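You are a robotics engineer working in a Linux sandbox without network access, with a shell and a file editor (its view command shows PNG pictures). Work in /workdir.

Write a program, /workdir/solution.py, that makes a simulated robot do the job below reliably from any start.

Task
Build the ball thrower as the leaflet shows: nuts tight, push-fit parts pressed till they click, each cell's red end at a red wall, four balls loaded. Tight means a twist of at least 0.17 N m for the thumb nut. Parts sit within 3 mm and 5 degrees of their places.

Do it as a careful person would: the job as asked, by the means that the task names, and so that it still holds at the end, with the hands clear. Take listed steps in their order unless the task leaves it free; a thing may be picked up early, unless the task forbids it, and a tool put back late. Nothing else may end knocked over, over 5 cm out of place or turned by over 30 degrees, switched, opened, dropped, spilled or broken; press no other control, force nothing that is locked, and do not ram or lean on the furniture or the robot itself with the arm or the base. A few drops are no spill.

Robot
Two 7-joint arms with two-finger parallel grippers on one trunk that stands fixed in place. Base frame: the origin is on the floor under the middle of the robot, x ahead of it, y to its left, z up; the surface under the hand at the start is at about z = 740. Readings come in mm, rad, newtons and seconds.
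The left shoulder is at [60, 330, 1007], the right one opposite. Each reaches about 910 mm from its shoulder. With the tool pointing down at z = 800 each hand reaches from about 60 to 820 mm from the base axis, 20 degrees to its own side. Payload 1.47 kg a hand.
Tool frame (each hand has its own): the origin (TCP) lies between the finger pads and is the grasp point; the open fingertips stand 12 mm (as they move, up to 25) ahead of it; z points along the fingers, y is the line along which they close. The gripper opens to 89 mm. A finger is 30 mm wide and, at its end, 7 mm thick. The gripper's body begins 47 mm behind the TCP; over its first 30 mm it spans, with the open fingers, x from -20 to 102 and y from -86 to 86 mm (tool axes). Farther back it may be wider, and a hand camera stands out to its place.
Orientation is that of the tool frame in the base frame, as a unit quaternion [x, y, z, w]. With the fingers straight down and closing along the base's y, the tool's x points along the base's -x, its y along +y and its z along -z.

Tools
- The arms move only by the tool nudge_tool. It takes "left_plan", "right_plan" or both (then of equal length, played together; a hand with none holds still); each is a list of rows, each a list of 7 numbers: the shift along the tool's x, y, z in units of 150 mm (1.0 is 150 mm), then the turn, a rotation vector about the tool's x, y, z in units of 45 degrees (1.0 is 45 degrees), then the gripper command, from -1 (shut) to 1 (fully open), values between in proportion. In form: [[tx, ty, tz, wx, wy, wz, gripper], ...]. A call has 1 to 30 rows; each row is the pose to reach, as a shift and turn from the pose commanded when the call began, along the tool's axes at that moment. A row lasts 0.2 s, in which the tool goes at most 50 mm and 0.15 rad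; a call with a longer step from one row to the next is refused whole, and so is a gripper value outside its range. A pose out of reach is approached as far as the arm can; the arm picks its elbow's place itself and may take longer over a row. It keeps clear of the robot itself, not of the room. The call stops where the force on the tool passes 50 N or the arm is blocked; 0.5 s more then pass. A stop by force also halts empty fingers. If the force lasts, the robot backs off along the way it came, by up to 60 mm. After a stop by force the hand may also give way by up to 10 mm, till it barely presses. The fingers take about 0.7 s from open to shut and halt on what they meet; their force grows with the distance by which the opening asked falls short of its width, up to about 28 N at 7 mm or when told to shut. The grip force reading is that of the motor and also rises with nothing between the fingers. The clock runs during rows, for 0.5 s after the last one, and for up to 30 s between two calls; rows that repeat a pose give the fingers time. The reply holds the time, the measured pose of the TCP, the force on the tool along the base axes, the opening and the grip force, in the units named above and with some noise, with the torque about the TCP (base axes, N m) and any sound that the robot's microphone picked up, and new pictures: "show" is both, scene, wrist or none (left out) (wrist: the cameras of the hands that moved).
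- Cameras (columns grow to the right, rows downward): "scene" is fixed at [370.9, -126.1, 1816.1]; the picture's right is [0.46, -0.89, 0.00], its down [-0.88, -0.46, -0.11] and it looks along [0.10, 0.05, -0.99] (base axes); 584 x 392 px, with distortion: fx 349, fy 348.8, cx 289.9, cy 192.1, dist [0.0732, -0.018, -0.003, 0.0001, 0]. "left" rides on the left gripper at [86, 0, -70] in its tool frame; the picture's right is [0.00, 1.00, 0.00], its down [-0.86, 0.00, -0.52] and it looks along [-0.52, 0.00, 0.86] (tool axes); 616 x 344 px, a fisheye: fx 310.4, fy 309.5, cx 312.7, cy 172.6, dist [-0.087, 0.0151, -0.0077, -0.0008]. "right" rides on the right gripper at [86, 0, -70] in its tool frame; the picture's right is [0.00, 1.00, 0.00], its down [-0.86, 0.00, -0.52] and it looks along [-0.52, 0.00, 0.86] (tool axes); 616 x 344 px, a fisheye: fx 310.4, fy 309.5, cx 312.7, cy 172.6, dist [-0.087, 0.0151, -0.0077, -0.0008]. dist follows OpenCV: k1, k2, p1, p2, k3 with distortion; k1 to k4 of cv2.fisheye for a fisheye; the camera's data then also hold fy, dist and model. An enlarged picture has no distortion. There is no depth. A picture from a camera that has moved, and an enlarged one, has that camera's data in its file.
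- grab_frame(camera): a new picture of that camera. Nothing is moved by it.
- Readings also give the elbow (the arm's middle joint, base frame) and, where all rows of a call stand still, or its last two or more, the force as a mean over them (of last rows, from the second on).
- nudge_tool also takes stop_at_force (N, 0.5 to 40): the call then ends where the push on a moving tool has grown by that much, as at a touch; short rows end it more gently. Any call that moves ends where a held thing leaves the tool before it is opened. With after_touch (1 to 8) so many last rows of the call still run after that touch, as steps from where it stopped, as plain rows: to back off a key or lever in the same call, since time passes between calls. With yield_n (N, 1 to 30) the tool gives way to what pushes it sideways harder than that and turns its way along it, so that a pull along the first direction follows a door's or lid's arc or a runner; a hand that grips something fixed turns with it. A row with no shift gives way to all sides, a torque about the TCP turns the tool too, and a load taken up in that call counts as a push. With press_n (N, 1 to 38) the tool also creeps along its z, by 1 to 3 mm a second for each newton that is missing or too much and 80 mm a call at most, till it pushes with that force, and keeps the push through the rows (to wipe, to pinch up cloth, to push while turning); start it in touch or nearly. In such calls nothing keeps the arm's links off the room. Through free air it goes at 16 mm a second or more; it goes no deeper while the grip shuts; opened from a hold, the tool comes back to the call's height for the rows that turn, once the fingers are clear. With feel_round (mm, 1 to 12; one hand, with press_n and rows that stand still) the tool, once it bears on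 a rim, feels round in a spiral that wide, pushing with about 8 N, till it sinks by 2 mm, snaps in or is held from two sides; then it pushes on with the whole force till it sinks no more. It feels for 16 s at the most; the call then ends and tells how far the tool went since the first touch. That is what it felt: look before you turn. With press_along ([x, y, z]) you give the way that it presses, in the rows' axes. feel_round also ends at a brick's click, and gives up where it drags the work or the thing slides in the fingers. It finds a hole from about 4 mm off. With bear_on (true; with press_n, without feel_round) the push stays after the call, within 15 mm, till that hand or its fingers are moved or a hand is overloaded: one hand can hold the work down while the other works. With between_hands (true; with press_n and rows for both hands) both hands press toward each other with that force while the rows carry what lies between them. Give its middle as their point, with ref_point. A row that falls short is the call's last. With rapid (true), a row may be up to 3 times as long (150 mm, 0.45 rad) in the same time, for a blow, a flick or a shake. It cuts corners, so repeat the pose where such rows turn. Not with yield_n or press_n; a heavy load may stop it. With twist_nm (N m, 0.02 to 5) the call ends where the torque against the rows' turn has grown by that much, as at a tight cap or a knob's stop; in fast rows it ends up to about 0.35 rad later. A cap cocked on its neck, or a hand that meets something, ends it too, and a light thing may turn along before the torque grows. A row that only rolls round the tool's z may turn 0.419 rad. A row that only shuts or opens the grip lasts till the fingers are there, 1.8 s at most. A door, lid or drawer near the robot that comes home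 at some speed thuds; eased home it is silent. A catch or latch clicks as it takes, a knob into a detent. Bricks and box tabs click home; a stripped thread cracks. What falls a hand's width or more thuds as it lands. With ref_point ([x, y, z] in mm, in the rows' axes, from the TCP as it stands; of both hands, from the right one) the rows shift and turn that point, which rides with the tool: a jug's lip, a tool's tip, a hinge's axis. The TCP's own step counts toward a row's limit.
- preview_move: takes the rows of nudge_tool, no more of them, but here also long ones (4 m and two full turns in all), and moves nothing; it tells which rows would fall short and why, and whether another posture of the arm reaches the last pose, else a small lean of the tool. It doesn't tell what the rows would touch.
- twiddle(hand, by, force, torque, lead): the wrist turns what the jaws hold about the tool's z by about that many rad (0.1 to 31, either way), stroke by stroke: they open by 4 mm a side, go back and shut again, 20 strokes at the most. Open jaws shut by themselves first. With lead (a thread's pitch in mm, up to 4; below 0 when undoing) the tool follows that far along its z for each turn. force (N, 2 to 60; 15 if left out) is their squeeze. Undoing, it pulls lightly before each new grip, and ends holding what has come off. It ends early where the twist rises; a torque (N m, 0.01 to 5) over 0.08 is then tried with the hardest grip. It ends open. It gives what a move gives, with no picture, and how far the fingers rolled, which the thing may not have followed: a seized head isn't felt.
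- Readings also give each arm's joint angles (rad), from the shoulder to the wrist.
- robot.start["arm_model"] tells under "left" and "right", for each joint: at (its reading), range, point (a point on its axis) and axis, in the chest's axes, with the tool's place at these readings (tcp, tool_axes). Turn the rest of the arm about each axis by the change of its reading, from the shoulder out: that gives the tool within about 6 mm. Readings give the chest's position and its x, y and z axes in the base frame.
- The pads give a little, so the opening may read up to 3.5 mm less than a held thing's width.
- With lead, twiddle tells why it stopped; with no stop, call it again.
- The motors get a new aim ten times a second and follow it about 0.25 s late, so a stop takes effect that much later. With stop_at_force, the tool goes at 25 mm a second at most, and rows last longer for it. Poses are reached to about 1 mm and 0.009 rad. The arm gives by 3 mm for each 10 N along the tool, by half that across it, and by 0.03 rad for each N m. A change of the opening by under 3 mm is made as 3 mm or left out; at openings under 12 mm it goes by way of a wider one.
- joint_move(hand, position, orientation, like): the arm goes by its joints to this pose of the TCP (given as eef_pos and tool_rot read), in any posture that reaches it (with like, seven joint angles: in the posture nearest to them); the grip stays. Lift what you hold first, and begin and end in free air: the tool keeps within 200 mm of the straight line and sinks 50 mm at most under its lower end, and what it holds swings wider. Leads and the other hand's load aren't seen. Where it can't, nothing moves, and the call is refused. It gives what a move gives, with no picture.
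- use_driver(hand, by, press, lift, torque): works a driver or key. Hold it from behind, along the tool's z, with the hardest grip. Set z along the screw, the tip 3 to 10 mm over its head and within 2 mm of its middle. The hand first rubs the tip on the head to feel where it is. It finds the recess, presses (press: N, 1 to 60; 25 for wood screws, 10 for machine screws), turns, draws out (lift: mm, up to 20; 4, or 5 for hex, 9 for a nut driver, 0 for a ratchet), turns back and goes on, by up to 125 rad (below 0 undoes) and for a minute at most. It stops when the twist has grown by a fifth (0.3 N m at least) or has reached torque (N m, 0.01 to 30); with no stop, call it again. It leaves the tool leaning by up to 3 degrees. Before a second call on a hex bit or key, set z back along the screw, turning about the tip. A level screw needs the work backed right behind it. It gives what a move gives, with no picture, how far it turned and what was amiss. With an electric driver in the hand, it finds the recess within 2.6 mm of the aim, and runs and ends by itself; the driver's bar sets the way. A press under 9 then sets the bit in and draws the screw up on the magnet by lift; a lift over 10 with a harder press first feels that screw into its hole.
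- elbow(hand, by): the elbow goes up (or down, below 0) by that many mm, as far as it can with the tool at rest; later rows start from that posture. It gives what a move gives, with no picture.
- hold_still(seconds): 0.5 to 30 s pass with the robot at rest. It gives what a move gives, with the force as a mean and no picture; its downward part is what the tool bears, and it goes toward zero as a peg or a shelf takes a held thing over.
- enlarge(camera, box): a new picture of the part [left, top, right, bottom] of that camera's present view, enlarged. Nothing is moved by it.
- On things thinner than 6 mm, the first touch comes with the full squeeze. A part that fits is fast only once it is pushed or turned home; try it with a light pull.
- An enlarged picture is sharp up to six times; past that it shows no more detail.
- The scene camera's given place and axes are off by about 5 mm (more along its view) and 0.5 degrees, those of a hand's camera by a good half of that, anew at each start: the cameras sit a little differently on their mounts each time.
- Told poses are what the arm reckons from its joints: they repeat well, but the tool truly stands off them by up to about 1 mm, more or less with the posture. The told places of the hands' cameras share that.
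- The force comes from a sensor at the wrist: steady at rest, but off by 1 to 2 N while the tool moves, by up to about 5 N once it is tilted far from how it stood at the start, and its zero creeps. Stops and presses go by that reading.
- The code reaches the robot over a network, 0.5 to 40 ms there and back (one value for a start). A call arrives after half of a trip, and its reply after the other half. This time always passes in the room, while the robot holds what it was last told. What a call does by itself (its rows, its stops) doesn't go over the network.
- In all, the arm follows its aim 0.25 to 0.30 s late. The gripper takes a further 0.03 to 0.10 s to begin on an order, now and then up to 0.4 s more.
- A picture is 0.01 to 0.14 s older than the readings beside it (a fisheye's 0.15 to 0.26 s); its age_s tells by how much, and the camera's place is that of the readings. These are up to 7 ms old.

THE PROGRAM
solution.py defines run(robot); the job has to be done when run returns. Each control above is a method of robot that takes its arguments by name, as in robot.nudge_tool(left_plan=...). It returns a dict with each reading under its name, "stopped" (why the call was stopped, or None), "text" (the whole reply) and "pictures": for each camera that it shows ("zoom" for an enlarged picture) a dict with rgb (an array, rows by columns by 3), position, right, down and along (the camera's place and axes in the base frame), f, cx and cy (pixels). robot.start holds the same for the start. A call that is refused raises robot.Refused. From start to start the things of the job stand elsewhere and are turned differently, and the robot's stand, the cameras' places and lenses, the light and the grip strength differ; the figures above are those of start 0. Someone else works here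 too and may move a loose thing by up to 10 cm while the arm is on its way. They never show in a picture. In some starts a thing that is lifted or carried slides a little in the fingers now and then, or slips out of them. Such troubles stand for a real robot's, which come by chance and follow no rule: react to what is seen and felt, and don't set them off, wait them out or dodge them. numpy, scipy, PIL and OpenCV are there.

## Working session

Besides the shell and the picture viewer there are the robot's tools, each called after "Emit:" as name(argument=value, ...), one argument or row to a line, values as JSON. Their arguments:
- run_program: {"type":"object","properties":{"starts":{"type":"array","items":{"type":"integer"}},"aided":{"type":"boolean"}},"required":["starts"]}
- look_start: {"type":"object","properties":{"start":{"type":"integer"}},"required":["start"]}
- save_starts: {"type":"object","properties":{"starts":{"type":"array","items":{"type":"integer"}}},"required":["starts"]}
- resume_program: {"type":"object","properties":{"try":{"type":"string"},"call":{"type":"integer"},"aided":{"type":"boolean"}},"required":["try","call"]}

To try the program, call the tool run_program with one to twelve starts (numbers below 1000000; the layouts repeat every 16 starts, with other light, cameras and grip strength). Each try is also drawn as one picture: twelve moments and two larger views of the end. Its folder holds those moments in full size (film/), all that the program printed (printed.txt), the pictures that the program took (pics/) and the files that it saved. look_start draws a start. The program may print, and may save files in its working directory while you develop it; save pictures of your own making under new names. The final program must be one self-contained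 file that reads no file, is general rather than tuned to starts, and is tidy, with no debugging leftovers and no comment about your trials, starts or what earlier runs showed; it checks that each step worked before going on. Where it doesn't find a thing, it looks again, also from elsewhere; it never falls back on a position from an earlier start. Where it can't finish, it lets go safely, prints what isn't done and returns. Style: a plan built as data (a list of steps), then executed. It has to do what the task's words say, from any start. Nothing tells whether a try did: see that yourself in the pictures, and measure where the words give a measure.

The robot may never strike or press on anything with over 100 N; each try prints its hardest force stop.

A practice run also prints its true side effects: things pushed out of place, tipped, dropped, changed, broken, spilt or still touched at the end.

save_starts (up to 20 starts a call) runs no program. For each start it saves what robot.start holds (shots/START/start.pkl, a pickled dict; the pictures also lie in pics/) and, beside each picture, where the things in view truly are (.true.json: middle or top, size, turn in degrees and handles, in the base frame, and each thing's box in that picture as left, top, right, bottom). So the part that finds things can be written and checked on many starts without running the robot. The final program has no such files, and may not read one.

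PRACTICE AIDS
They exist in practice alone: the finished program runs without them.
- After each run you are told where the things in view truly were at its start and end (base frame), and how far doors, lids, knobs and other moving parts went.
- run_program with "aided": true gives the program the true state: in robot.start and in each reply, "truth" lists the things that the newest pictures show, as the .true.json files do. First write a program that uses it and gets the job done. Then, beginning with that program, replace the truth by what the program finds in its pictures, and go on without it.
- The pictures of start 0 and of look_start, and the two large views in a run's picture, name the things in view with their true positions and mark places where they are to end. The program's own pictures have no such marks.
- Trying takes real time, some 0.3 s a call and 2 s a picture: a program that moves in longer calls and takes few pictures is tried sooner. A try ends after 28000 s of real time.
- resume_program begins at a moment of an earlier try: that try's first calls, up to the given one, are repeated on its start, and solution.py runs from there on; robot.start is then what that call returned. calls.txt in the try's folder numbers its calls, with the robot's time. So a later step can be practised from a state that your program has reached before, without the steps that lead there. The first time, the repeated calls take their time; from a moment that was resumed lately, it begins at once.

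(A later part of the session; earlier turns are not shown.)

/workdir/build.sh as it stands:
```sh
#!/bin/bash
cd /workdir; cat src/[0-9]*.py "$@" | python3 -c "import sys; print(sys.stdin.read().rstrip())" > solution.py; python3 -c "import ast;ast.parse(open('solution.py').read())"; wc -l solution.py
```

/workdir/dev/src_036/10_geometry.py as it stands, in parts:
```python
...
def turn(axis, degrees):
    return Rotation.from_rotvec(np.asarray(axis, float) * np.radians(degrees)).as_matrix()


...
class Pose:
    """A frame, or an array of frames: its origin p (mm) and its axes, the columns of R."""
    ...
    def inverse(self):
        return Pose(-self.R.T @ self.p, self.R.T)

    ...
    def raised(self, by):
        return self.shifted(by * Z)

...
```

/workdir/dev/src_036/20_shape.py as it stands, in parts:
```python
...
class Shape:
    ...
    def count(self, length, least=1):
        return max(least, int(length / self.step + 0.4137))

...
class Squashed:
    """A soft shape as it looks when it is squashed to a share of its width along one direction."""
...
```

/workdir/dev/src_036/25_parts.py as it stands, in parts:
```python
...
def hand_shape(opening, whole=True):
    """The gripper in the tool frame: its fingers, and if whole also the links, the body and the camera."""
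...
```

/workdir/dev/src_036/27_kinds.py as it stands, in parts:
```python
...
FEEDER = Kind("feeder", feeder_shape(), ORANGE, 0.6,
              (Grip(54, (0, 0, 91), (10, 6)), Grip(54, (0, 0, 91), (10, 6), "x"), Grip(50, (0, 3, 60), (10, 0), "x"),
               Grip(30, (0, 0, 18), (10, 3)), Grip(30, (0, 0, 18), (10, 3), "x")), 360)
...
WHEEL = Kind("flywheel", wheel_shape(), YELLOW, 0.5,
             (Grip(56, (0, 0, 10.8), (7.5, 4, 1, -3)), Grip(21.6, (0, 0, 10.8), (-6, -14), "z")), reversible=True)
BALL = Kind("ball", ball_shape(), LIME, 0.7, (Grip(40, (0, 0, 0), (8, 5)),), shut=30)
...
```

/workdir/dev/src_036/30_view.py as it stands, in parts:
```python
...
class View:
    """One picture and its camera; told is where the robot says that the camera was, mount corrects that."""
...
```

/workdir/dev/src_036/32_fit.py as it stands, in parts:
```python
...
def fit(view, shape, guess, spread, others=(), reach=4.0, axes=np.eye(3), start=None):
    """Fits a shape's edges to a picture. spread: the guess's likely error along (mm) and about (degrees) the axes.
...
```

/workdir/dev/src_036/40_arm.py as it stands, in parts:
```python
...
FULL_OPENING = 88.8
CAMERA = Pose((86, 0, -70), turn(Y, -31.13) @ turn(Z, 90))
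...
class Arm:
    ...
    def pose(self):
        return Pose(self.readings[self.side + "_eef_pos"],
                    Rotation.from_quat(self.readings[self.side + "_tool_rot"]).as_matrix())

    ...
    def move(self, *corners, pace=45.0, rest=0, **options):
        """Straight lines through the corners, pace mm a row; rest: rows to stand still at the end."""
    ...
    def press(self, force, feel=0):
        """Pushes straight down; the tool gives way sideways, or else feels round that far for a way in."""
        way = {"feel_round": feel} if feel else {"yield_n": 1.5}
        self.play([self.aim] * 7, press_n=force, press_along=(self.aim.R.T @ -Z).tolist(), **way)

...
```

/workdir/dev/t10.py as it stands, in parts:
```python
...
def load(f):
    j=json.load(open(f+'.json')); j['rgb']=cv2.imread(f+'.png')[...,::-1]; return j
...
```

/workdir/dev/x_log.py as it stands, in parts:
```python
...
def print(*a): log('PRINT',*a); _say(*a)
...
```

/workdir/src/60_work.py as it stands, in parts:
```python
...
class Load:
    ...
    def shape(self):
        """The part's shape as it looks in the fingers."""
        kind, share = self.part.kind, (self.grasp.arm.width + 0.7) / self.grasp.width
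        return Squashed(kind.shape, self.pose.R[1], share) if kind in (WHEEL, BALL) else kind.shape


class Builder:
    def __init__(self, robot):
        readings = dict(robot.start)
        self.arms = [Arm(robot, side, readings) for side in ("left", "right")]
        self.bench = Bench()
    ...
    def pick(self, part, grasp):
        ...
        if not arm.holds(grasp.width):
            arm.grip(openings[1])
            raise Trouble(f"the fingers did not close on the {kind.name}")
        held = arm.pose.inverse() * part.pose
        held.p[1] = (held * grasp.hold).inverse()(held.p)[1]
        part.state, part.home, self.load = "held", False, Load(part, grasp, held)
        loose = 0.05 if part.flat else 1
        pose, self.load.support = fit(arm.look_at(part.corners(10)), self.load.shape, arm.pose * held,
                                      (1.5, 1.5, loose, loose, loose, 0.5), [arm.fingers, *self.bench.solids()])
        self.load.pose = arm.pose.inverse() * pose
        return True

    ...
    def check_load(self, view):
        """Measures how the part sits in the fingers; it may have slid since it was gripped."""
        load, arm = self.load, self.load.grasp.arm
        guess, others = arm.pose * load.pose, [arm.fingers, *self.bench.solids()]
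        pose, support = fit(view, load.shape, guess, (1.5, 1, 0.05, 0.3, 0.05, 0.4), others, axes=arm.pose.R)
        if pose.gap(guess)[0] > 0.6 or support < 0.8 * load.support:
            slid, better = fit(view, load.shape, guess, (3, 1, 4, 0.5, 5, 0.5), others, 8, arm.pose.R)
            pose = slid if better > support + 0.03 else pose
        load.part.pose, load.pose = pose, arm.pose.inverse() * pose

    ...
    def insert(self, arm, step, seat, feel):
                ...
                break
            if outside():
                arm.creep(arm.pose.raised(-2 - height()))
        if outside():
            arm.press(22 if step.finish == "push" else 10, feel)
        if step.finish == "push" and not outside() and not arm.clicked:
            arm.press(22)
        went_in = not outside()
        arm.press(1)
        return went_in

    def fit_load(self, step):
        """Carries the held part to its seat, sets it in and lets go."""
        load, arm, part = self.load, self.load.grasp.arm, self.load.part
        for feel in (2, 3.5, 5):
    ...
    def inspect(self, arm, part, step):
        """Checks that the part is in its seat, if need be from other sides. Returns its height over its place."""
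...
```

Emit:
run_program(
  starts=[209,211,212,215],
)

```text
start 209: the program ran to its end; ended at 1238 s after 672 calls; force stops 0; side effects: none; picture: runs/036_start209/film.png
truly, at the start (base frame, mm): thrower base middle [606.0, 25.0, 781.0], turned -90.0 degrees; clamp plate middle [642.0, -145.0, 760.0], turned 0.0 degrees; motor middle [610.0, 195.0, 781.0], turned -90.0 degrees; spacer middle [545.0, 195.0, 764.0], turned -90.0 degrees; motor middle [610.0, 255.0, 781.0], turned -90.0 degrees; spacer middle [545.0, 250.0, 764.0], turned -90.0 degrees; practice ball middle [689.0, 345.0, 768.0], turned -90.0 degrees; practice ball middle [690.0, 275.0, 768.0], turned -90.0 degrees; practice ball middle [759.0, 346.0, 768.0], turned -90.0 degrees; practice ball middle [760.0, 276.0, 768.0], turned -90.0 degrees; thumb nut middle [550.0, 315.0, 755.0], turned -90.0 degrees; flywheel middle [762.0, -219.0, 759.0], turned -90.0 degrees; lithium cell middle [552.0, -305.0, 757.0], turned -90.0 degrees; thumb nut middle [549.0, 375.0, 755.0], turned -90.0 degrees; flywheel middle [762.0, -309.0, 759.0], turned -90.0 degrees; lithium cell middle [607.0, -305.0, 757.0], turned -90.0 degrees
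truly, at the end (base frame, mm): thrower base middle [599.0, 22.0, 781.0], turned -92.0 degrees; clamp plate middle [548.0, 24.0, 800.0], turned 88.0 degrees; motor middle [550.0, 71.0, 799.0], turned -99.0 degrees; spacer middle [545.0, -73.0, 782.0], turned -114.0 degrees; motor middle [546.0, -24.0, 799.0], turned -152.0 degrees; practice ball middle [604.0, 23.0, 826.0], turned -120.0 degrees; practice ball middle [604.0, 20.0, 866.0], turned -138.0 degrees; practice ball middle [604.0, 23.0, 906.0], turned 87.0 degrees; practice ball middle [605.0, 20.0, 946.0], turned -106.0 degrees; thumb nut middle [552.0, 120.0, 810.0], turned -142.0 degrees; flywheel middle [546.0, -24.0, 826.0], turned -82.0 degrees; lithium cell middle [618.0, 99.0, 777.0], turned -92.0 degrees; thumb nut middle [545.0, -72.0, 810.0], turned -166.0 degrees; flywheel middle [550.0, 71.0, 826.0], turned -60.0 degrees; lithium cell middle [658.0, 97.0, 777.0], turned -92.0 degrees; ball chute middle [604.0, 22.0, 816.0], turned -92.0 degrees
left motor: done
right motor: done
left spacer: done
right spacer: done
clamp plate: done
left thumb nut: tightened with 0.35 N m
left thumb nut: done
right thumb nut: tightened with 0.29 N m
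right thumb nut: done
left flywheel: done
right flywheel: done
front cell: done
back cell: the left hand did not arrive (stopped in row 11 (left hand): the held thing left the tool; the commanded pose is now the measured one)
back cell: done
control board: done
knob: done
servo: done
feeder: it would not go in
feeder: done
tube: done
first ball: done
second ball: done
third ball: done
fourth ball: done
The thrower is built and loaded.

start 211: the program ran to its end; ended at 1201 s after 677 calls; force stops 0; side effects: none; picture: runs/036_start211/film.png
truly, at the start (base frame, mm): thrower base middle [541.0, -1.0, 781.0], turned -97.0 degrees; clamp plate middle [556.0, -174.0, 760.0], turned -7.0 degrees; motor middle [566.0, 167.0, 781.0], turned -97.0 degrees; spacer middle [502.0, 175.0, 764.0], turned -97.0 degrees; motor middle [573.0, 227.0, 781.0], turned -97.0 degrees; spacer middle [508.0, 229.0, 764.0], turned -97.0 degrees; practice ball middle [663.0, 307.0, 768.0], turned -97.0 degrees; practice ball middle [655.0, 237.0, 768.0], turned -97.0 degrees; practice ball middle [733.0, 298.0, 768.0], turned -97.0 degrees; practice ball middle [724.0, 229.0, 768.0], turned -97.0 degrees; thumb nut middle [521.0, 293.0, 755.0], turned -97.0 degrees; flywheel middle [666.0, -263.0, 759.0], turned -97.0 degrees; lithium cell middle [448.0, -322.0, 757.0], turned -97.0 degrees; thumb nut middle [528.0, 353.0, 755.0], turned -97.0 degrees; flywheel middle [655.0, -352.0, 759.0], turned -97.0 degrees; lithium cell middle [502.0, -329.0, 757.0], turned -97.0 degrees
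truly, at the end (base frame, mm): thrower base middle [533.0, -5.0, 781.0], turned -97.0 degrees; clamp plate middle [484.0, 2.0, 800.0], turned 82.0 degrees; motor middle [489.0, 49.0, 799.0], turned -95.0 degrees; spacer middle [470.0, -94.0, 782.0], turned -122.0 degrees; motor middle [477.0, -46.0, 799.0], turned 15.0 degrees; spacer middle [496.0, 97.0, 782.0], turned -120.0 degrees; practice ball middle [538.0, -5.0, 866.0], turned -131.0 degrees; practice ball middle [541.0, -7.0, 826.0], turned -107.0 degrees; practice ball middle [538.0, -5.0, 946.0], turned -127.0 degrees; practice ball middle [539.0, -7.0, 906.0], turned -100.0 degrees; thumb nut middle [495.0, 97.0, 810.0], turned 175.0 degrees; flywheel middle [477.0, -46.0, 826.0], turned -86.0 degrees; lithium cell middle [559.0, 71.0, 777.0], turned -97.0 degrees; thumb nut middle [471.0, -93.0, 810.0], turned -178.0 degrees; flywheel middle [489.0, 49.0, 826.0], turned -66.0 degrees; lithium cell middle [598.0, 65.0, 777.0], turned -97.0 degrees
left motor: the left hand did not arrive (stopped in row 5 (left hand): the held thing left the tool; the commanded pose is now the measured one)
left motor: done
right motor: the right hand did not arrive (stopped in row 6 (right hand): the held thing left the tool; the commanded pose is now the measured one)
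right motor: the left hand did not arrive (stopped in row 5 (left hand): the held thing left the tool; the commanded pose is now the measured one)
right motor: done
left spacer: done
right spacer: done
clamp plate: done
left thumb nut: tightened with 0.41 N m
left thumb nut: done
right thumb nut: tightened with 0.43 N m
right thumb nut: done
left flywheel: done
right flywheel: done
front cell: done
back cell: the right hand did not arrive (stopped in row 6 (right hand): the held thing left the tool; the commanded pose is now the measured one)
back cell: done
control board: done
knob: done
servo: done
feeder: done
tube: done
first ball: done
second ball: done
third ball: done
fourth ball: done
The thrower is built and loaded.

start 212: the program ran to its end; ended at 1031 s after 589 calls; force stops 0; side effects: none; picture: runs/036_start212/film.png
truly, at the start (base frame, mm): thrower base middle [612.0, -89.0, 781.0], turned -86.0 degrees; clamp plate middle [658.0, -257.0, 760.0], turned 4.0 degrees; motor middle [606.0, 81.0, 781.0], turned -86.0 degrees; spacer middle [541.0, 76.0, 764.0], turned -86.0 degrees; motor middle [603.0, 140.0, 781.0], turned -86.0 degrees; spacer middle [538.0, 131.0, 764.0], turned -86.0 degrees; practice ball middle [677.0, 235.0, 768.0], turned -86.0 degrees; practice ball middle [681.0, 166.0, 768.0], turned -86.0 degrees; practice ball middle [747.0, 240.0, 768.0], turned -86.0 degrees; practice ball middle [751.0, 170.0, 768.0], turned -86.0 degrees; thumb nut middle [539.0, 197.0, 755.0], turned -86.0 degrees; flywheel middle [782.0, -324.0, 759.0], turned -86.0 degrees; lithium cell middle [578.0, -422.0, 757.0], turned -86.0 degrees; thumb nut middle [535.0, 256.0, 755.0], turned -86.0 degrees; flywheel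 middle [788.0, -414.0, 759.0], turned -86.0 degrees; lithium cell middle [633.0, -419.0, 757.0], turned -86.0 degrees
truly, at the end (base frame, mm): thrower base middle [604.0, -96.0, 781.0], turned -90.0 degrees; clamp plate middle [554.0, -96.0, 800.0], turned 90.0 degrees; motor middle [553.0, -49.0, 799.0], turned -102.0 degrees; spacer middle [555.0, -193.0, 782.0], turned -124.0 degrees; motor middle [554.0, -143.0, 799.0], turned -83.0 degrees; spacer middle [554.0, 0.0, 782.0], turned -98.0 degrees; practice ball middle [612.0, -97.0, 826.0], turned -11.0 degrees; practice ball middle [609.0, -95.0, 866.0], turned 44.0 degrees; practice ball middle [609.0, -95.0, 946.0], turned -73.0 degrees; practice ball middle [611.0, -96.0, 906.0], turned -93.0 degrees; thumb nut middle [555.0, -192.0, 810.0], turned -154.0 degrees; flywheel middle [553.0, -49.0, 826.0], turned -99.0 degrees; lithium cell middle [620.0, -17.0, 777.0], turned -90.0 degrees; thumb nut middle [554.0, 0.0, 810.0], turned -159.0 degrees; flywheel middle [554.0, -143.0, 826.0], turned -94.0 degrees; lithium cell middle [660.0, -17.0, 777.0], turned -90.0 degrees
left motor: done
right motor: done
left spacer: done
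right spacer: done
clamp plate: done
left thumb nut: tightened with 0.33 N m
left thumb nut: done
right thumb nut: tightened with 0.32 N m
right thumb nut: done
left flywheel: done
right flywheel: done
front cell: done
back cell: done
control board: done
knob: done
servo: done
feeder: done
tube: done
first ball: done
second ball: done
third ball: done
fourth ball: done
The thrower is built and loaded.

start 215: the program ran to its end; ended at 1035 s after 592 calls; force stops 0; side effects: none; picture: runs/036_start215/film.png
truly, at the start (base frame, mm): thrower base middle [613.0, 21.0, 781.0], turned -94.0 degrees; clamp plate middle [637.0, -151.0, 760.0], turned -4.0 degrees; motor middle [628.0, 190.0, 781.0], turned -94.0 degrees; spacer middle [563.0, 195.0, 764.0], turned -94.0 degrees; motor middle [632.0, 250.0, 781.0], turned -94.0 degrees; spacer middle [567.0, 249.0, 764.0], turned -94.0 degrees; practice ball middle [717.0, 335.0, 768.0], turned -94.0 degrees; practice ball middle [713.0, 265.0, 768.0], turned -94.0 degrees; practice ball middle [787.0, 331.0, 768.0], turned -94.0 degrees; practice ball middle [783.0, 261.0, 768.0], turned -94.0 degrees; thumb nut middle [576.0, 314.0, 755.0], turned -94.0 degrees; flywheel middle [752.0, -233.0, 759.0], turned -94.0 degrees; lithium cell middle [537.0, -305.0, 757.0], turned -94.0 degrees; thumb nut middle [580.0, 374.0, 755.0], turned -94.0 degrees; flywheel middle [746.0, -323.0, 759.0], turned -94.0 degrees; lithium cell middle [592.0, -308.0, 757.0], turned -94.0 degrees
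truly, at the end (base frame, mm): thrower base middle [601.0, 24.0, 781.0], turned -96.0 degrees; clamp plate middle [551.0, 30.0, 800.0], turned 84.0 degrees; motor middle [556.0, 76.0, 799.0], turned -93.0 degrees; spacer middle [540.0, -65.0, 782.0], turned -121.0 degrees; motor middle [546.0, -18.0, 799.0], turned -140.0 degrees; practice ball middle [606.0, 24.0, 866.0], turned -86.0 degrees; practice ball middle [609.0, 22.0, 826.0], turned -94.0 degrees; practice ball middle [606.0, 24.0, 946.0], turned -88.0 degrees; practice ball middle [608.0, 23.0, 906.0], turned -162.0 degrees; thumb nut middle [562.0, 125.0, 810.0], turned -156.0 degrees; flywheel middle [546.0, -18.0, 826.0], turned -86.0 degrees; lithium cell middle [625.0, 100.0, 777.0], turned -97.0 degrees; thumb nut middle [541.0, -66.0, 810.0], turned 177.0 degrees; flywheel middle [556.0, 76.0, 826.0], turned -69.0 degrees; lithium cell middle [665.0, 95.0, 777.0], turned -97.0 degrees; ball chute middle [606.0, 23.0, 816.0], turned -97.0 degrees
left motor: done
right motor: done
left spacer: done
right spacer: done
clamp plate: done
left thumb nut: tightened with 0.30 N m
left thumb nut: done
right thumb nut: tightened with 0.32 N m
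right thumb nut: done
left flywheel: done
right flywheel: done
front cell: done
back cell: the fingers did not close on the cell
back cell: done
control board: done
knob: done
servo: done
feeder: done
tube: done
first ball: done
second ball: done
third ball: done
fourth ball: done
The thrower is built and loaded.
```

View /workdir/runs/036_start209/film.png

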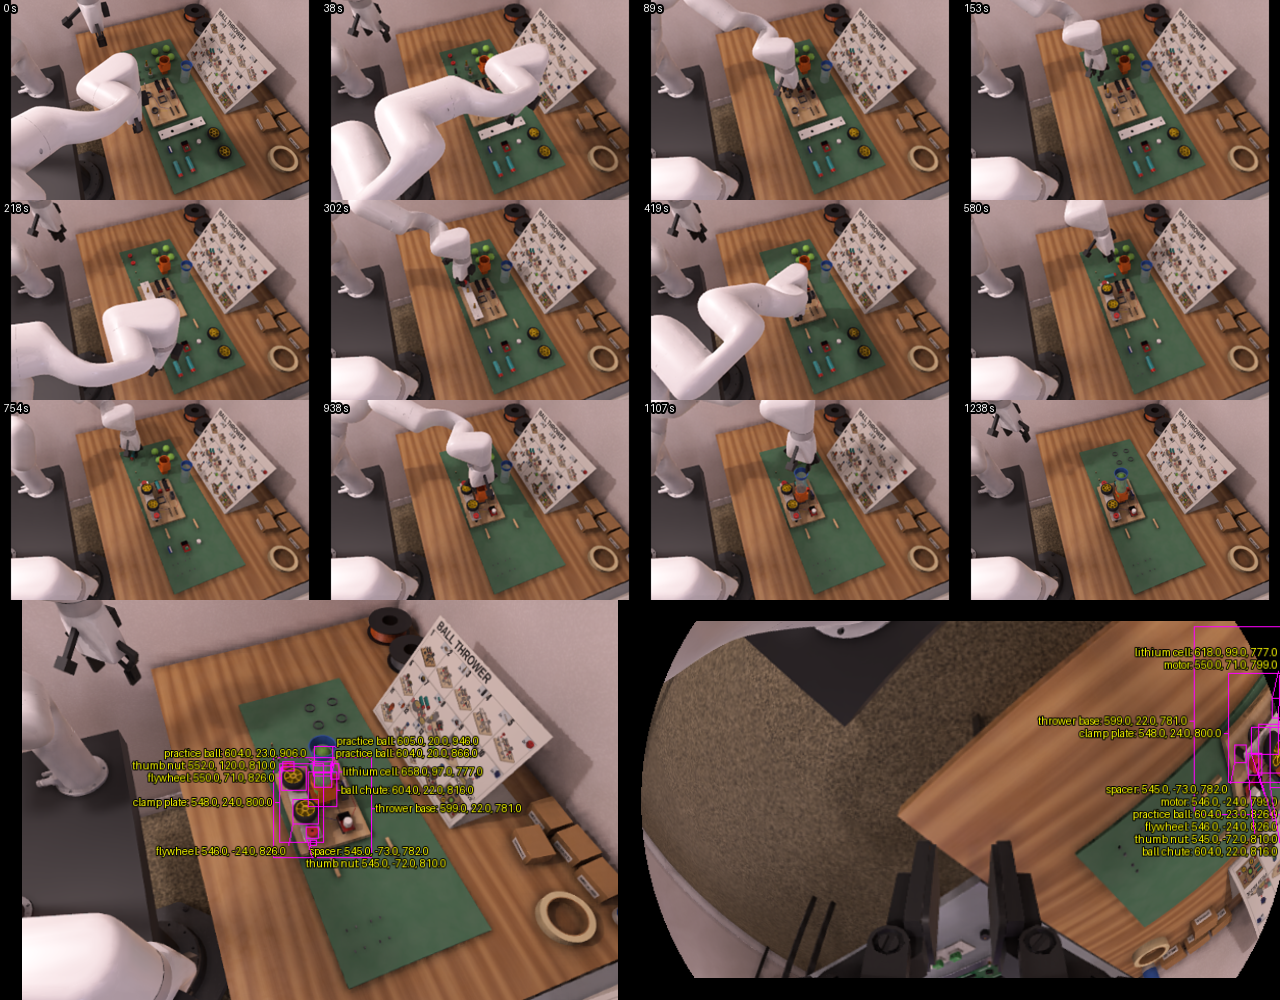

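```bash
cd /workdir; sort -k2 -n /tmp/mem.log | tail -3; ls runs/036_start209 runs/036_start209/film; ls runs/036_start209/pics | tail -12
```

```text
20:49:52 1182 250 248 245 227 26 
20:48:52 1184 249 248 245 224 26 
20:19:20 1250 270 267 263 256 26 
runs/036_start209:
calls.txt
film
film.png
pics
printed.txt
solution.py

runs/036_start209/film:
00_0s.png
01_38s.png
02_89s.png
03_153s.png
04_218s.png
05_302s.png
06_419s.png
07_580s.png
08_754s.png
09_938s.png
10_1107s.png
11_1238s.png
712_left.json
712_left.png
714_left.json
714_left.png
715_zoom.json
715_zoom.png
718_zoom.json
718_zoom.png
721_zoom.json
721_zoom.png
727_left.json
727_left.png
```

```bash
cd /workdir; cat dev/sh.py; cat dev/verify.py; for r in 209 211 212 215; do ls runs/036_start$r/pics | grep png | wc -l; ls runs/036_start$r/pics | grep png | sort -n | tail -8 | tr '\n' ' '; done; tail -5 runs/036_start209/calls.txt; grep -c . runs/036_start209/calls.txt
```

```text
import sys,numpy as np
from PIL import Image,ImageDraw
cols=int(sys.argv[1]); size=int(sys.argv[2]); ims=[]
for f in sys.argv[3:]:
    im=Image.open(f).convert('RGB'); im.thumbnail((size,size)); c=Image.new('RGB',(size,im.size[1])); c.paste(im); ImageDraw.Draw(c).text((4,4),f[-22:],fill=(255,255,0)); ims.append(np.array(c))
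h=max(i.shape[0] for i in ims); ims=[np.pad(i,((0,h-i.shape[0]),(0,0),(0,0))) for i in ims]; ims+=[np.zeros_like(ims[0])]*(-len(ims)%cols)
Image.fromarray(np.vstack([np.hstack(ims[i:i+cols]) for i in range(0,len(ims),cols)])).save('/tmp/o.png')
import sys,re,os
for run in sys.argv[1:]:
    L=open(f'/workdir/runs/{run}/log.txt').read(); steps=re.split(r'\n=== ',L); out=[]
    for s in steps[1:]:
        name=s.split(' after')[0]; ins=re.findall(r'inspect (\w+) \[([^\]]*)\]',s); t=''
        if ins: v=[float(x) for x in ins[-1][1].split()]; t=f'{max(abs(v[0]),abs(v[1])):.1f},{v[2]:.1f}'+('' if ins[-1][0]=='fitted' else '!')
        out.append(name.split()[-1][:3]+':'+t+('*'*len(re.findall('heard: [^/]*snap',s)))+('P' if 'pop' in s else '')+(f"x{s.count('picked w')}" if s.count('picked w')!=1 else '')+''.join(f' T{x}' for x in re.findall(r'TWIST (\S+)',s)[-1:]))
    print('##',run,L.strip().split('\n')[-1]); print('  ',*out)
    for l in L.split('\n'):
        if re.search(r'PRINT|crack|leant|passed its limit|left the tool|Traceback|blocked|CAPPED',l): print('    ',re.sub(r' F \[.*\| ',' ',l.strip())[:210])
    e=[float(x.split()[1]) for x in re.findall(r'ELBOW \[([^\]]*)\]',L)]; print('     elbow y max',max(e,default=0),'thuds',L.count('thud'))
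199
704_zoom.png 707_zoom.png 712_left.png 714_left.png 715_zoom.png 718_zoom.png 721_zoom.png 727_left.png 194
695_zoom.png 698_zoom.png 708_right.png 714_left.png 715_zoom.png 718_zoom.png 721_zoom.png 730_right.png 166
604_zoom.png 607_zoom.png 616_right.png 623_left.png 624_zoom.png 627_zoom.png 630_zoom.png 639_right.png 174
621_zoom.png 624_zoom.png 629_left.png 631_left.png 632_zoom.png 635_zoom.png 638_zoom.png 644_left.png 668 1231.1 s nudge_tool
669 1231.1 s grab_frame
670 1234.9 s nudge_tool
671 1235.9 s joint_move
672 1237.6 s joint_move
672
```

```bash
cd /workdir; cat > dev/endsheet.py <<'E'
# contact sheet of a run's pictures from a share of the way on: python3 dev/endsheet.py RUN FROM TO
import sys,glob,os,subprocess
run=sys.argv[1]; fs=sorted(glob.glob(f'/workdir/runs/{run}/pics/*.png'),key=lambda f:int(os.path.basename(f).split('_')[0]))
fs=fs[int(sys.argv[2]):int(sys.argv[3]) or None]
subprocess.run(['python3','/workdir/dev/sh.py',sys.argv[4] if len(sys.argv)>4 else '7',sys.argv[5] if len(sys.argv)>5 else '250',*fs])
E
python3 dev/endsheet.py 036_start209 -63 -21
```

```text
(no output)
```

View /tmp/o.png

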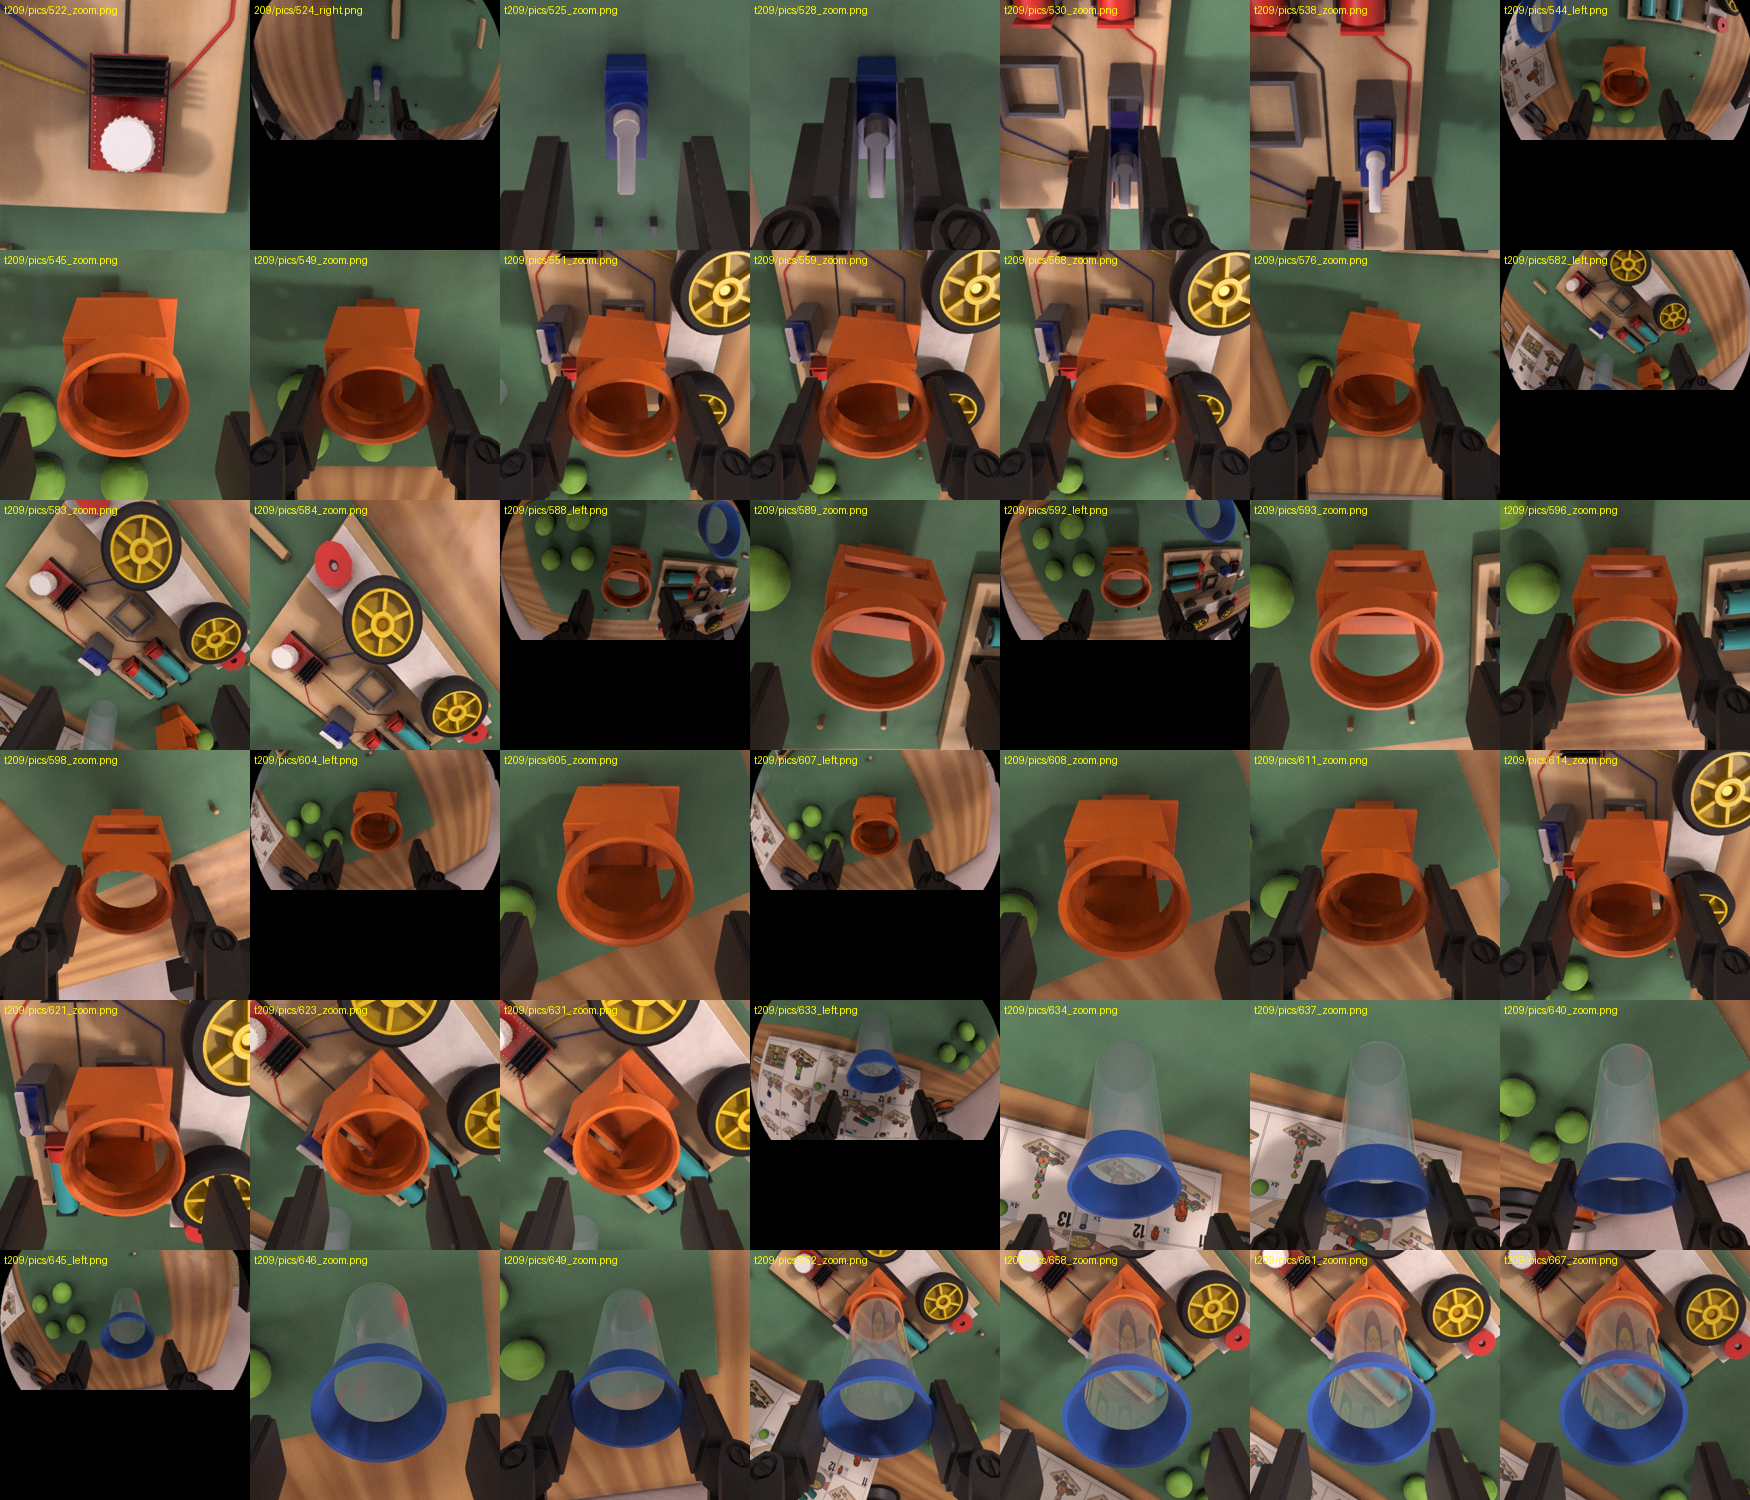

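```bash
cd /workdir; export OMP_NUM_THREADS=1; cat dev/core.py; cat > dev/t38.py <<'E'
exec(open('/workdir/dev/t21.py').read())
run='/workdir/runs/036_start209/pics/'
def cal(f):
    v=View(load(f)); tool=v.told*CAMERA.inverse()
    seen,s=fit(v,hand_shape(FULL_OPENING,False),tool,(3,3,3,.3,.3,.3),reach=9,axes=tool.R); return Pose((tool.p-seen.p)@v.told.R)
m=cal(run+'582_left'); ims=[]
for n in (545,549,551,559,568,576,611,614):
    v=View(load(run+f'{n}_zoom'),m); tool=v.told*CAMERA.inverse(); fing=(hand_shape(54 if n!=545 else 75,False),tool)
    best=None
    for d in ((85,80,75) if n!=545 else (115,120,125,130,135)):
      for yaw in (90,-90):
        g=tool*Pose((0,0,d+ (0 if n==545 else 10)),turn(X,180)@turn(Z,yaw))
        p,s=fit(v,FEEDER.shape,g,(3,3,5,3,3,6),[fing],8,tool.R)
        if best is None or s>best[1]: best=p,s,yaw
    p,s,yaw=best; r=tool.inverse()*p
    print(n,f'{s:.2f}',r((0,0,91)),np.degrees(Rotation.from_matrix(r.R@(turn(X,180)@turn(Z,yaw)).T).as_rotvec()))
E
python3 dev/t38.py; sed -n 495,540p runs/036_start209/calls.txt | tr '\n' ';'
```

```text
import glob,os
for _f in sorted(glob.glob('/workdir/src/[0-9]*.py')): exec(compile(open(_f).read(),_f,'exec'))
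545 0.45 [ 0.56 -1.01 44.55] [0.22 0.04 0.29]
549 0.42 [ 0.38  0.01 13.08] [0.29 0.08 0.87]
551 0.40 [ 0.02  0.01 13.22] [0.29 0.32 6.39]
559 0.41 [-0.   -0.01 13.17] [0.2  0.21 6.64]
568 0.44 [-0.44 -0.01 12.14] [-1.05  1.25  8.73]
576 0.33 [-0.69 -0.06 12.1 ] [-2.6   1.65  4.43]
611 0.42 [-0.43 -0.02 12.26] [-0.45  0.48  0.17]
614 0.41 [-0.48 -0.02 12.28] [-0.46  0.4  -0.09]
495 882.5 s nudge_tool;496 884.0 s nudge_tool;497 884.0 s enlarge;498 889.2 s nudge_tool;499 889.2 s enlarge;500 890.4 s nudge_tool;501 891.9 s nudge_tool;502 893.8 s nudge_tool;503 910.5 s nudge_tool;504 912.5 s nudge_tool;505 913.4 s nudge_tool;506 916.7 s nudge_tool;507 916.7 s enlarge;508 917.9 s nudge_tool;509 919.5 s nudge_tool;510 921.5 s nudge_tool;511 938.2 s nudge_tool;512 940.2 s nudge_tool;513 941.2 s nudge_tool;514 944.5 s nudge_tool;515 944.5 s enlarge;516 945.8 s nudge_tool;517 947.1 s nudge_tool;518 949.1 s nudge_tool;519 965.8 s nudge_tool;520 967.7 s nudge_tool;521 968.7 s nudge_tool;522 974.4 s nudge_tool;523 974.5 s enlarge;524 977.0 s nudge_tool;525 978.0 s nudge_tool;526 979.5 s nudge_tool;527 980.6 s nudge_tool;528 984.6 s nudge_tool;529 984.6 s grab_frame;530 985.1 s enlarge;531 986.5 s enlarge;532 996.4 s nudge_tool;533 997.9 s nudge_tool;534 997.9 s grab_frame;535 998.1 s enlarge;536 1000.8 s nudge_tool;537 1002.3 s nudge_tool;538 1002.4 s grab_frame;539 1002.5 s enlarge;540 1004.9 s nudge_tool;
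```

```bash
cd /workdir; cat > dev/final_views.py <<'E'
# for each run: the last wide picture (cropped), and the close-ups that show most teal and most white+red (cells, knob) late in the run
import sys,glob,os,numpy as np,cv2
rows=[]
for run in sys.argv[1:]:
    fs=sorted(glob.glob(f'/workdir/runs/{run}/pics/*.png'),key=lambda f:int(os.path.basename(f).split('_')[0]))
    zs=[f for f in fs if 'zoom' in f]; ims={f:cv2.imread(f) for f in zs[-90:]}
    def share(f,lo,hi):
        return (cv2.inRange(cv2.cvtColor(ims[f],cv2.COLOR_BGR2HSV),lo,hi)>0).mean()
    teal=[f for f in ims if share(f,(82,110,40),(98,255,255))>0.07 and share(f,(8,40,90),(22,160,255))>0.15]
    k=zs.index(teal[-1]) if teal else -40
    orange=[f for f in zs[k:] if f in ims and share(f,(3,190,110),(14,255,255))>0.2]
    j=zs.index(orange[0]) if orange else -25
    pick=[zs[k],zs[j-5],zs[j-1],orange[-1] if orange else zs[-20]]
    tiles=[cv2.resize(cv2.imread(f),(330,330)) for f in pick]
    w=cv2.imread(fs[-1]); tiles.append(cv2.resize(w[20:300,168:448],(330,330),interpolation=cv2.INTER_CUBIC))
    tiles=[(255*(t/255.)**0.75).astype(np.uint8) for t in tiles]
    for t,f in zip(tiles,pick+[fs[-1]]): cv2.putText(t,run[4:]+' '+os.path.basename(f)[:-4],(4,14),0,0.45,(0,255,255),1)
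    rows.append(np.hstack(tiles))
cv2.imwrite('/tmp/o.png',np.vstack(rows))
E
python3 dev/final_views.py 036_start209 036_start211 036_start212 036_start215
```

```text
(no output)
```

View /tmp/o.png

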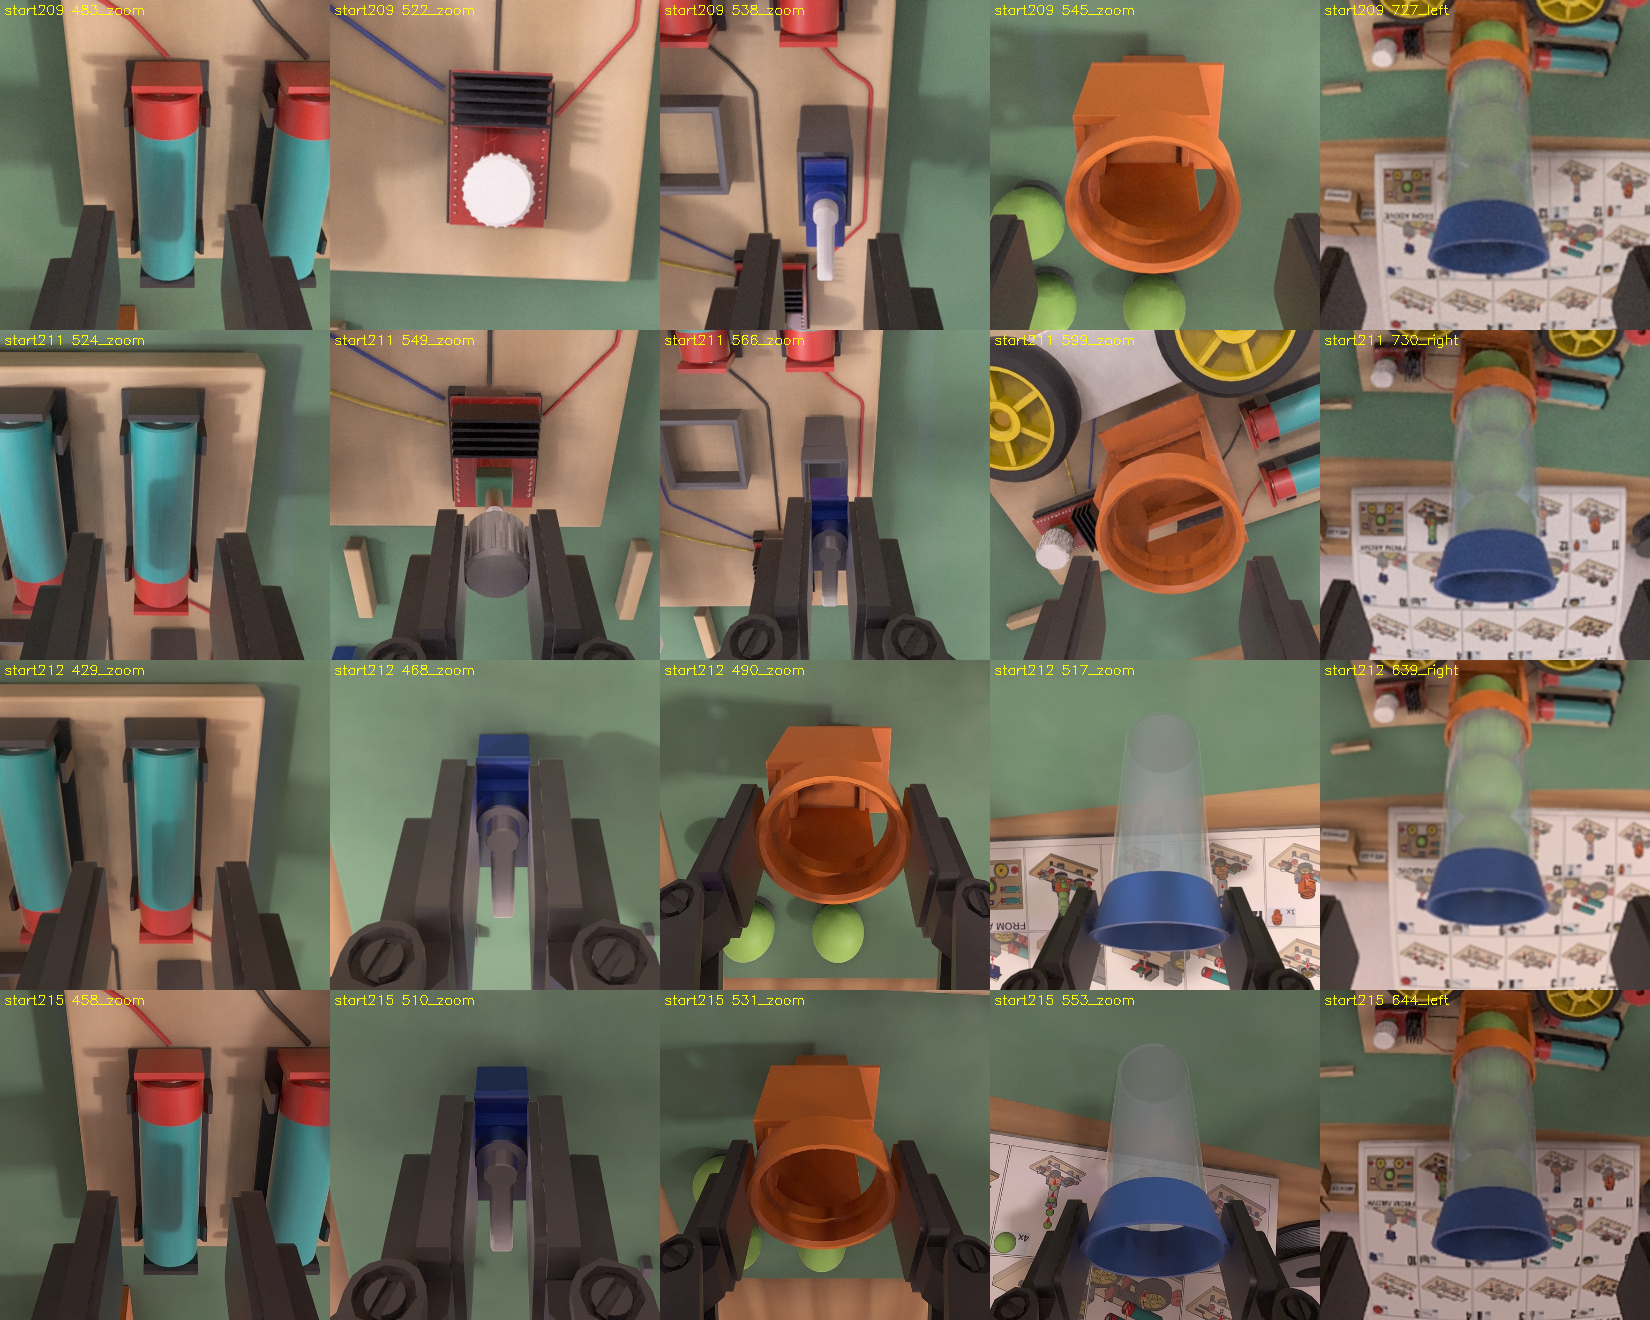

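```bash
cd /workdir && python3 - <<'E'
p='src/60_work.py'; s=open(p).read()
def rep(old,new):
    global s
    assert s.count(old)==1,old
    s=s.replace(old,new)
rep('''        return Squashed(kind.shape, self.pose.R[1], share) if kind in (WHEEL, BALL) else kind.shape
''','''        return Squashed(kind.shape, self.pose.R[1], share) if kind in (WHEEL, BALL) else kind.shape

    @property
    def spin(self):
        """How far (degrees) it may turn about the tool's z; the feeder is held by its round collar."""
        return 3.5 if self.part.kind is FEEDER else 0.45
''')
rep("(1.5, 1.5, loose, loose, loose, 0.5), [arm.fingers","(1.5, 1.5, loose, loose, loose, self.load.spin), [arm.fingers")
rep("(1.5, 1, 0.05, 0.3, 0.05, 0.4), others","(1.5, 1, 0.05, 0.3, 0.05, load.spin), others")
rep("(3, 1, 4, 0.5, 5, 0.5), others","(3, 1, 4, 0.5, 5, load.spin), others")
rep('''        arm.press(1)
        arm.move(arm.aim.raised(35), pace=15, rest=2)
        part.home = self.inspect(arm, part, part.step) < (3 if arm.clicked else 1.5)
''','''        arm.press(1)
        arm.move(arm.aim.raised(35), pace=15, rest=2)
        if not arm.clicked:
            print(f"{part.step.name}: no click was heard, so its height has to tell")
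        part.home = self.inspect(arm, part, part.step) < (3 if arm.clicked else 1.5)
''')
open(p,'w').write(s)
E
export OMP_NUM_THREADS=1; cat > dev/t39.py <<'E'
exec(open('/workdir/dev/t21.py').read())
def cal(f):
    v=View(load(f)); tool=v.told*CAMERA.inverse()
    seen,s=fit(v,hand_shape(FULL_OPENING,False),tool,(3,3,3,.3,.3,.3),reach=9,axes=tool.R); return Pose((tool.p-seen.p)@v.told.R)
run='/workdir/runs/036_start209/pics/'; m=cal(run+'582_left')
for a,b in ((549,551),(549,559),(549,568),(611,614)):
    v=View(load(run+f'{a}_zoom'),m); tool=v.told*CAMERA.inverse(); fing=(hand_shape(54,False),tool)
    p,s0=max((fit(v,FEEDER.shape,tool*Pose((0,0,104),turn(X,180)@turn(Z,yaw)),(3,3,5,1,1,3),[fing],8,tool.R) for yaw in (90,-90)),key=lambda r:r[1]); held=tool.inverse()*p
    v=View(load(run+f'{b}_zoom'),m); tool=v.told*CAMERA.inverse(); fing=(hand_shape(54,False),tool); g=tool*held
    for spin in (.45,3.5):
        p,s=fit(v,FEEDER.shape,g,(1.5,1,.05,.3,.05,spin),[fing],axes=tool.R); q,s2=fit(v,FEEDER.shape,g,(3,1,4,.5,5,spin),[fing],8,tool.R)
        f=lambda p:np.r_[tool.R.T@(p.p-g.p),np.degrees(tool.R.T@Rotation.from_matrix(p.R@g.R.T).as_rotvec())]
        print(a,b,spin,f'{s0:.2f} | {s:.2f}',f(p),f'| {s2:.2f}',f(q))
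E
python3 dev/t39.py; grep -n "def next_move" -B2 -A45 src/55_moves.py
```

```text
549 551 0.45 0.42 | 0.32 [-0.1   0.17  0.14 -0.11  0.13  1.  ] | 0.32 [ 0.06  0.11  0.13 -0.07  0.23  0.8 ]
549 551 3.5 0.42 | 0.40 [-0.12  0.12  0.15 -0.06  0.12  5.29] | 0.41 [-0.13  0.11  0.2  -0.05  0.15  5.29]
549 559 0.45 0.42 | 0.33 [-0.26  0.3   0.09 -0.21  0.07 -0.46] | 0.33 [-0.21  0.31  0.1  -0.21  0.11 -0.47]
549 559 3.5 0.42 | 0.41 [-0.2   0.18  0.09 -0.11  0.08  5.7 ] | 0.41 [-0.15  0.19  0.1  -0.11  0.12  5.69]
549 568 0.45 0.42 | 0.17 [-0.99 -0.06 -0.1  -0.06  0.16 -0.08] | 0.29 [ 1.44  1.98 -1.14 -1.29  1.28 -1.51]
549 568 3.5 0.42 | 0.22 [-1.51  0.88 -0.08 -0.33  0.19 -3.6 ] | 0.36 [ 1.01  2.34 -1.01 -1.53  1.11 -3.07]
611 614 0.45 0.42 | 0.42 [ 0.01 -0.04 -0.04  0.02 -0.01  0.01] | 0.42 [ 0.05 -0.05 -0.05  0.03  0.01  0.05]
611 614 3.5 0.42 | 0.42 [ 0.02 -0.05 -0.04  0.03 -0.01  0.06] | 0.42 [ 0.05 -0.06 -0.05  0.03  0.01  0.09]
164-        return Grasp()
165-
166:    def next_move(self, step, patient):
167-        """The part to take for that step, the grasp, and whether that brings it to its seat.
168-
169-        If patient, it would rather be set down and taken afresh than be fitted with a leaning hand.
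170-        """
171-        seat = self.bench.base.pose * step.handover
172-        parts = sorted(self.bench.those("loose", kind=step.kind), key=lambda part: step.kind.tilt(part.pose.R))
173-        parts = [part for part in parts if self.bench.over_base(part.middle)] or parts
174-        part, direct = min(((part, self.grasp(self.arms, part, [part.pose], [seat], step)) for part in parts),
175-                           key=lambda option: option[1].cost)
176-        if not direct.arm or patient and direct.lean > 15 and step.kind is not BALL:
177-            relay = self.relay(part, step, seat, direct)
178-            if relay.arm:
179-                return part, relay, False
180-        return part, direct, True
181-
182-    def drag(self, part):
183-        """An arm, a pose in which its shut fingertips touch the part's top, and a shift toward more room."""
184-        points, solids = part.pose(part.kind.shape.points), self.bench.solids(part)
185-        top = points[points[:, 2] > points[:, 2].max() - 1].mean(0)
186-        shifts = [turn(Z, yaw) @ (25, 0, 0) for yaw in range(0, 360, 20)]
187-        room = [clearance(points[::3] + shift + 6 * Z, solids) + clearance(top[None] + shift, solids, 50) / 10
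188-                - max(0, self.bench.off_mat(top + shift) + 30) / 5 for shift in shifts]
189-        shift = shifts[np.argsort(room)[-1 - len(part.missed) % 5]]
190-        tools = Pose.stack([Pose(top + finger_reach(0) * Z, down(yaw)) for yaw in range(0, 360, 15)])
191-        return *self.stand(tools, 0, solids, costs=2 - 2 * abs(tools.R[..., 0] @ unit(shift))), shift
192-
193-    def stand(self, tools, opening, solids, arms=None, costs=0.0):
194-        """The best arm and the best of the poses for a hand to stand at."""
195-        arms = arms or self.arms
196-        efforts = np.array([self.strain(arm, tools) + costs for arm in arms])
197-        _, index = cheapest(efforts, lambda index: self.crowding(tools[index[1:]], (opening,), solids), 60)
198-        if index is None:
199-            raise Trouble("neither hand can get there")
200-        return arms[index[0]], tools[index[1:]]
201-
202-    def viewpoint(self, point, distance, avoid=(), arms=None, along=None):
203-        """An arm and a pose from which its camera sees the point well, from another side than the cameras to avoid."""
204-        sight = CAMERA.p + distance * np.array([-0.326, 0, 0.946])
205-        turns = [down(yaw, pitch) for yaw in range(0, 360, 15) for pitch in (-30, -15, 0, 15, 30)]
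206-        tools = Pose.stack([Pose(point - R @ sight, R) for R in turns])
207-        rays = unit(tools.R @ (sight - CAMERA.p))
208-        costs = angle_between(rays, -Z) / 40 if along is None else angle_between(rays, along) / 8
209-        costs = costs + angle_between(tools.R[..., 2], -Z) / 40
210-        for eye in avoid:
211-            costs = costs + np.maximum(0, 30 - angle_between(rays, point - eye)) / 10
```

```bash
cd /workdir && ./build.sh && cp -r src dev/src_037
```

```text
2237 solution.py
```

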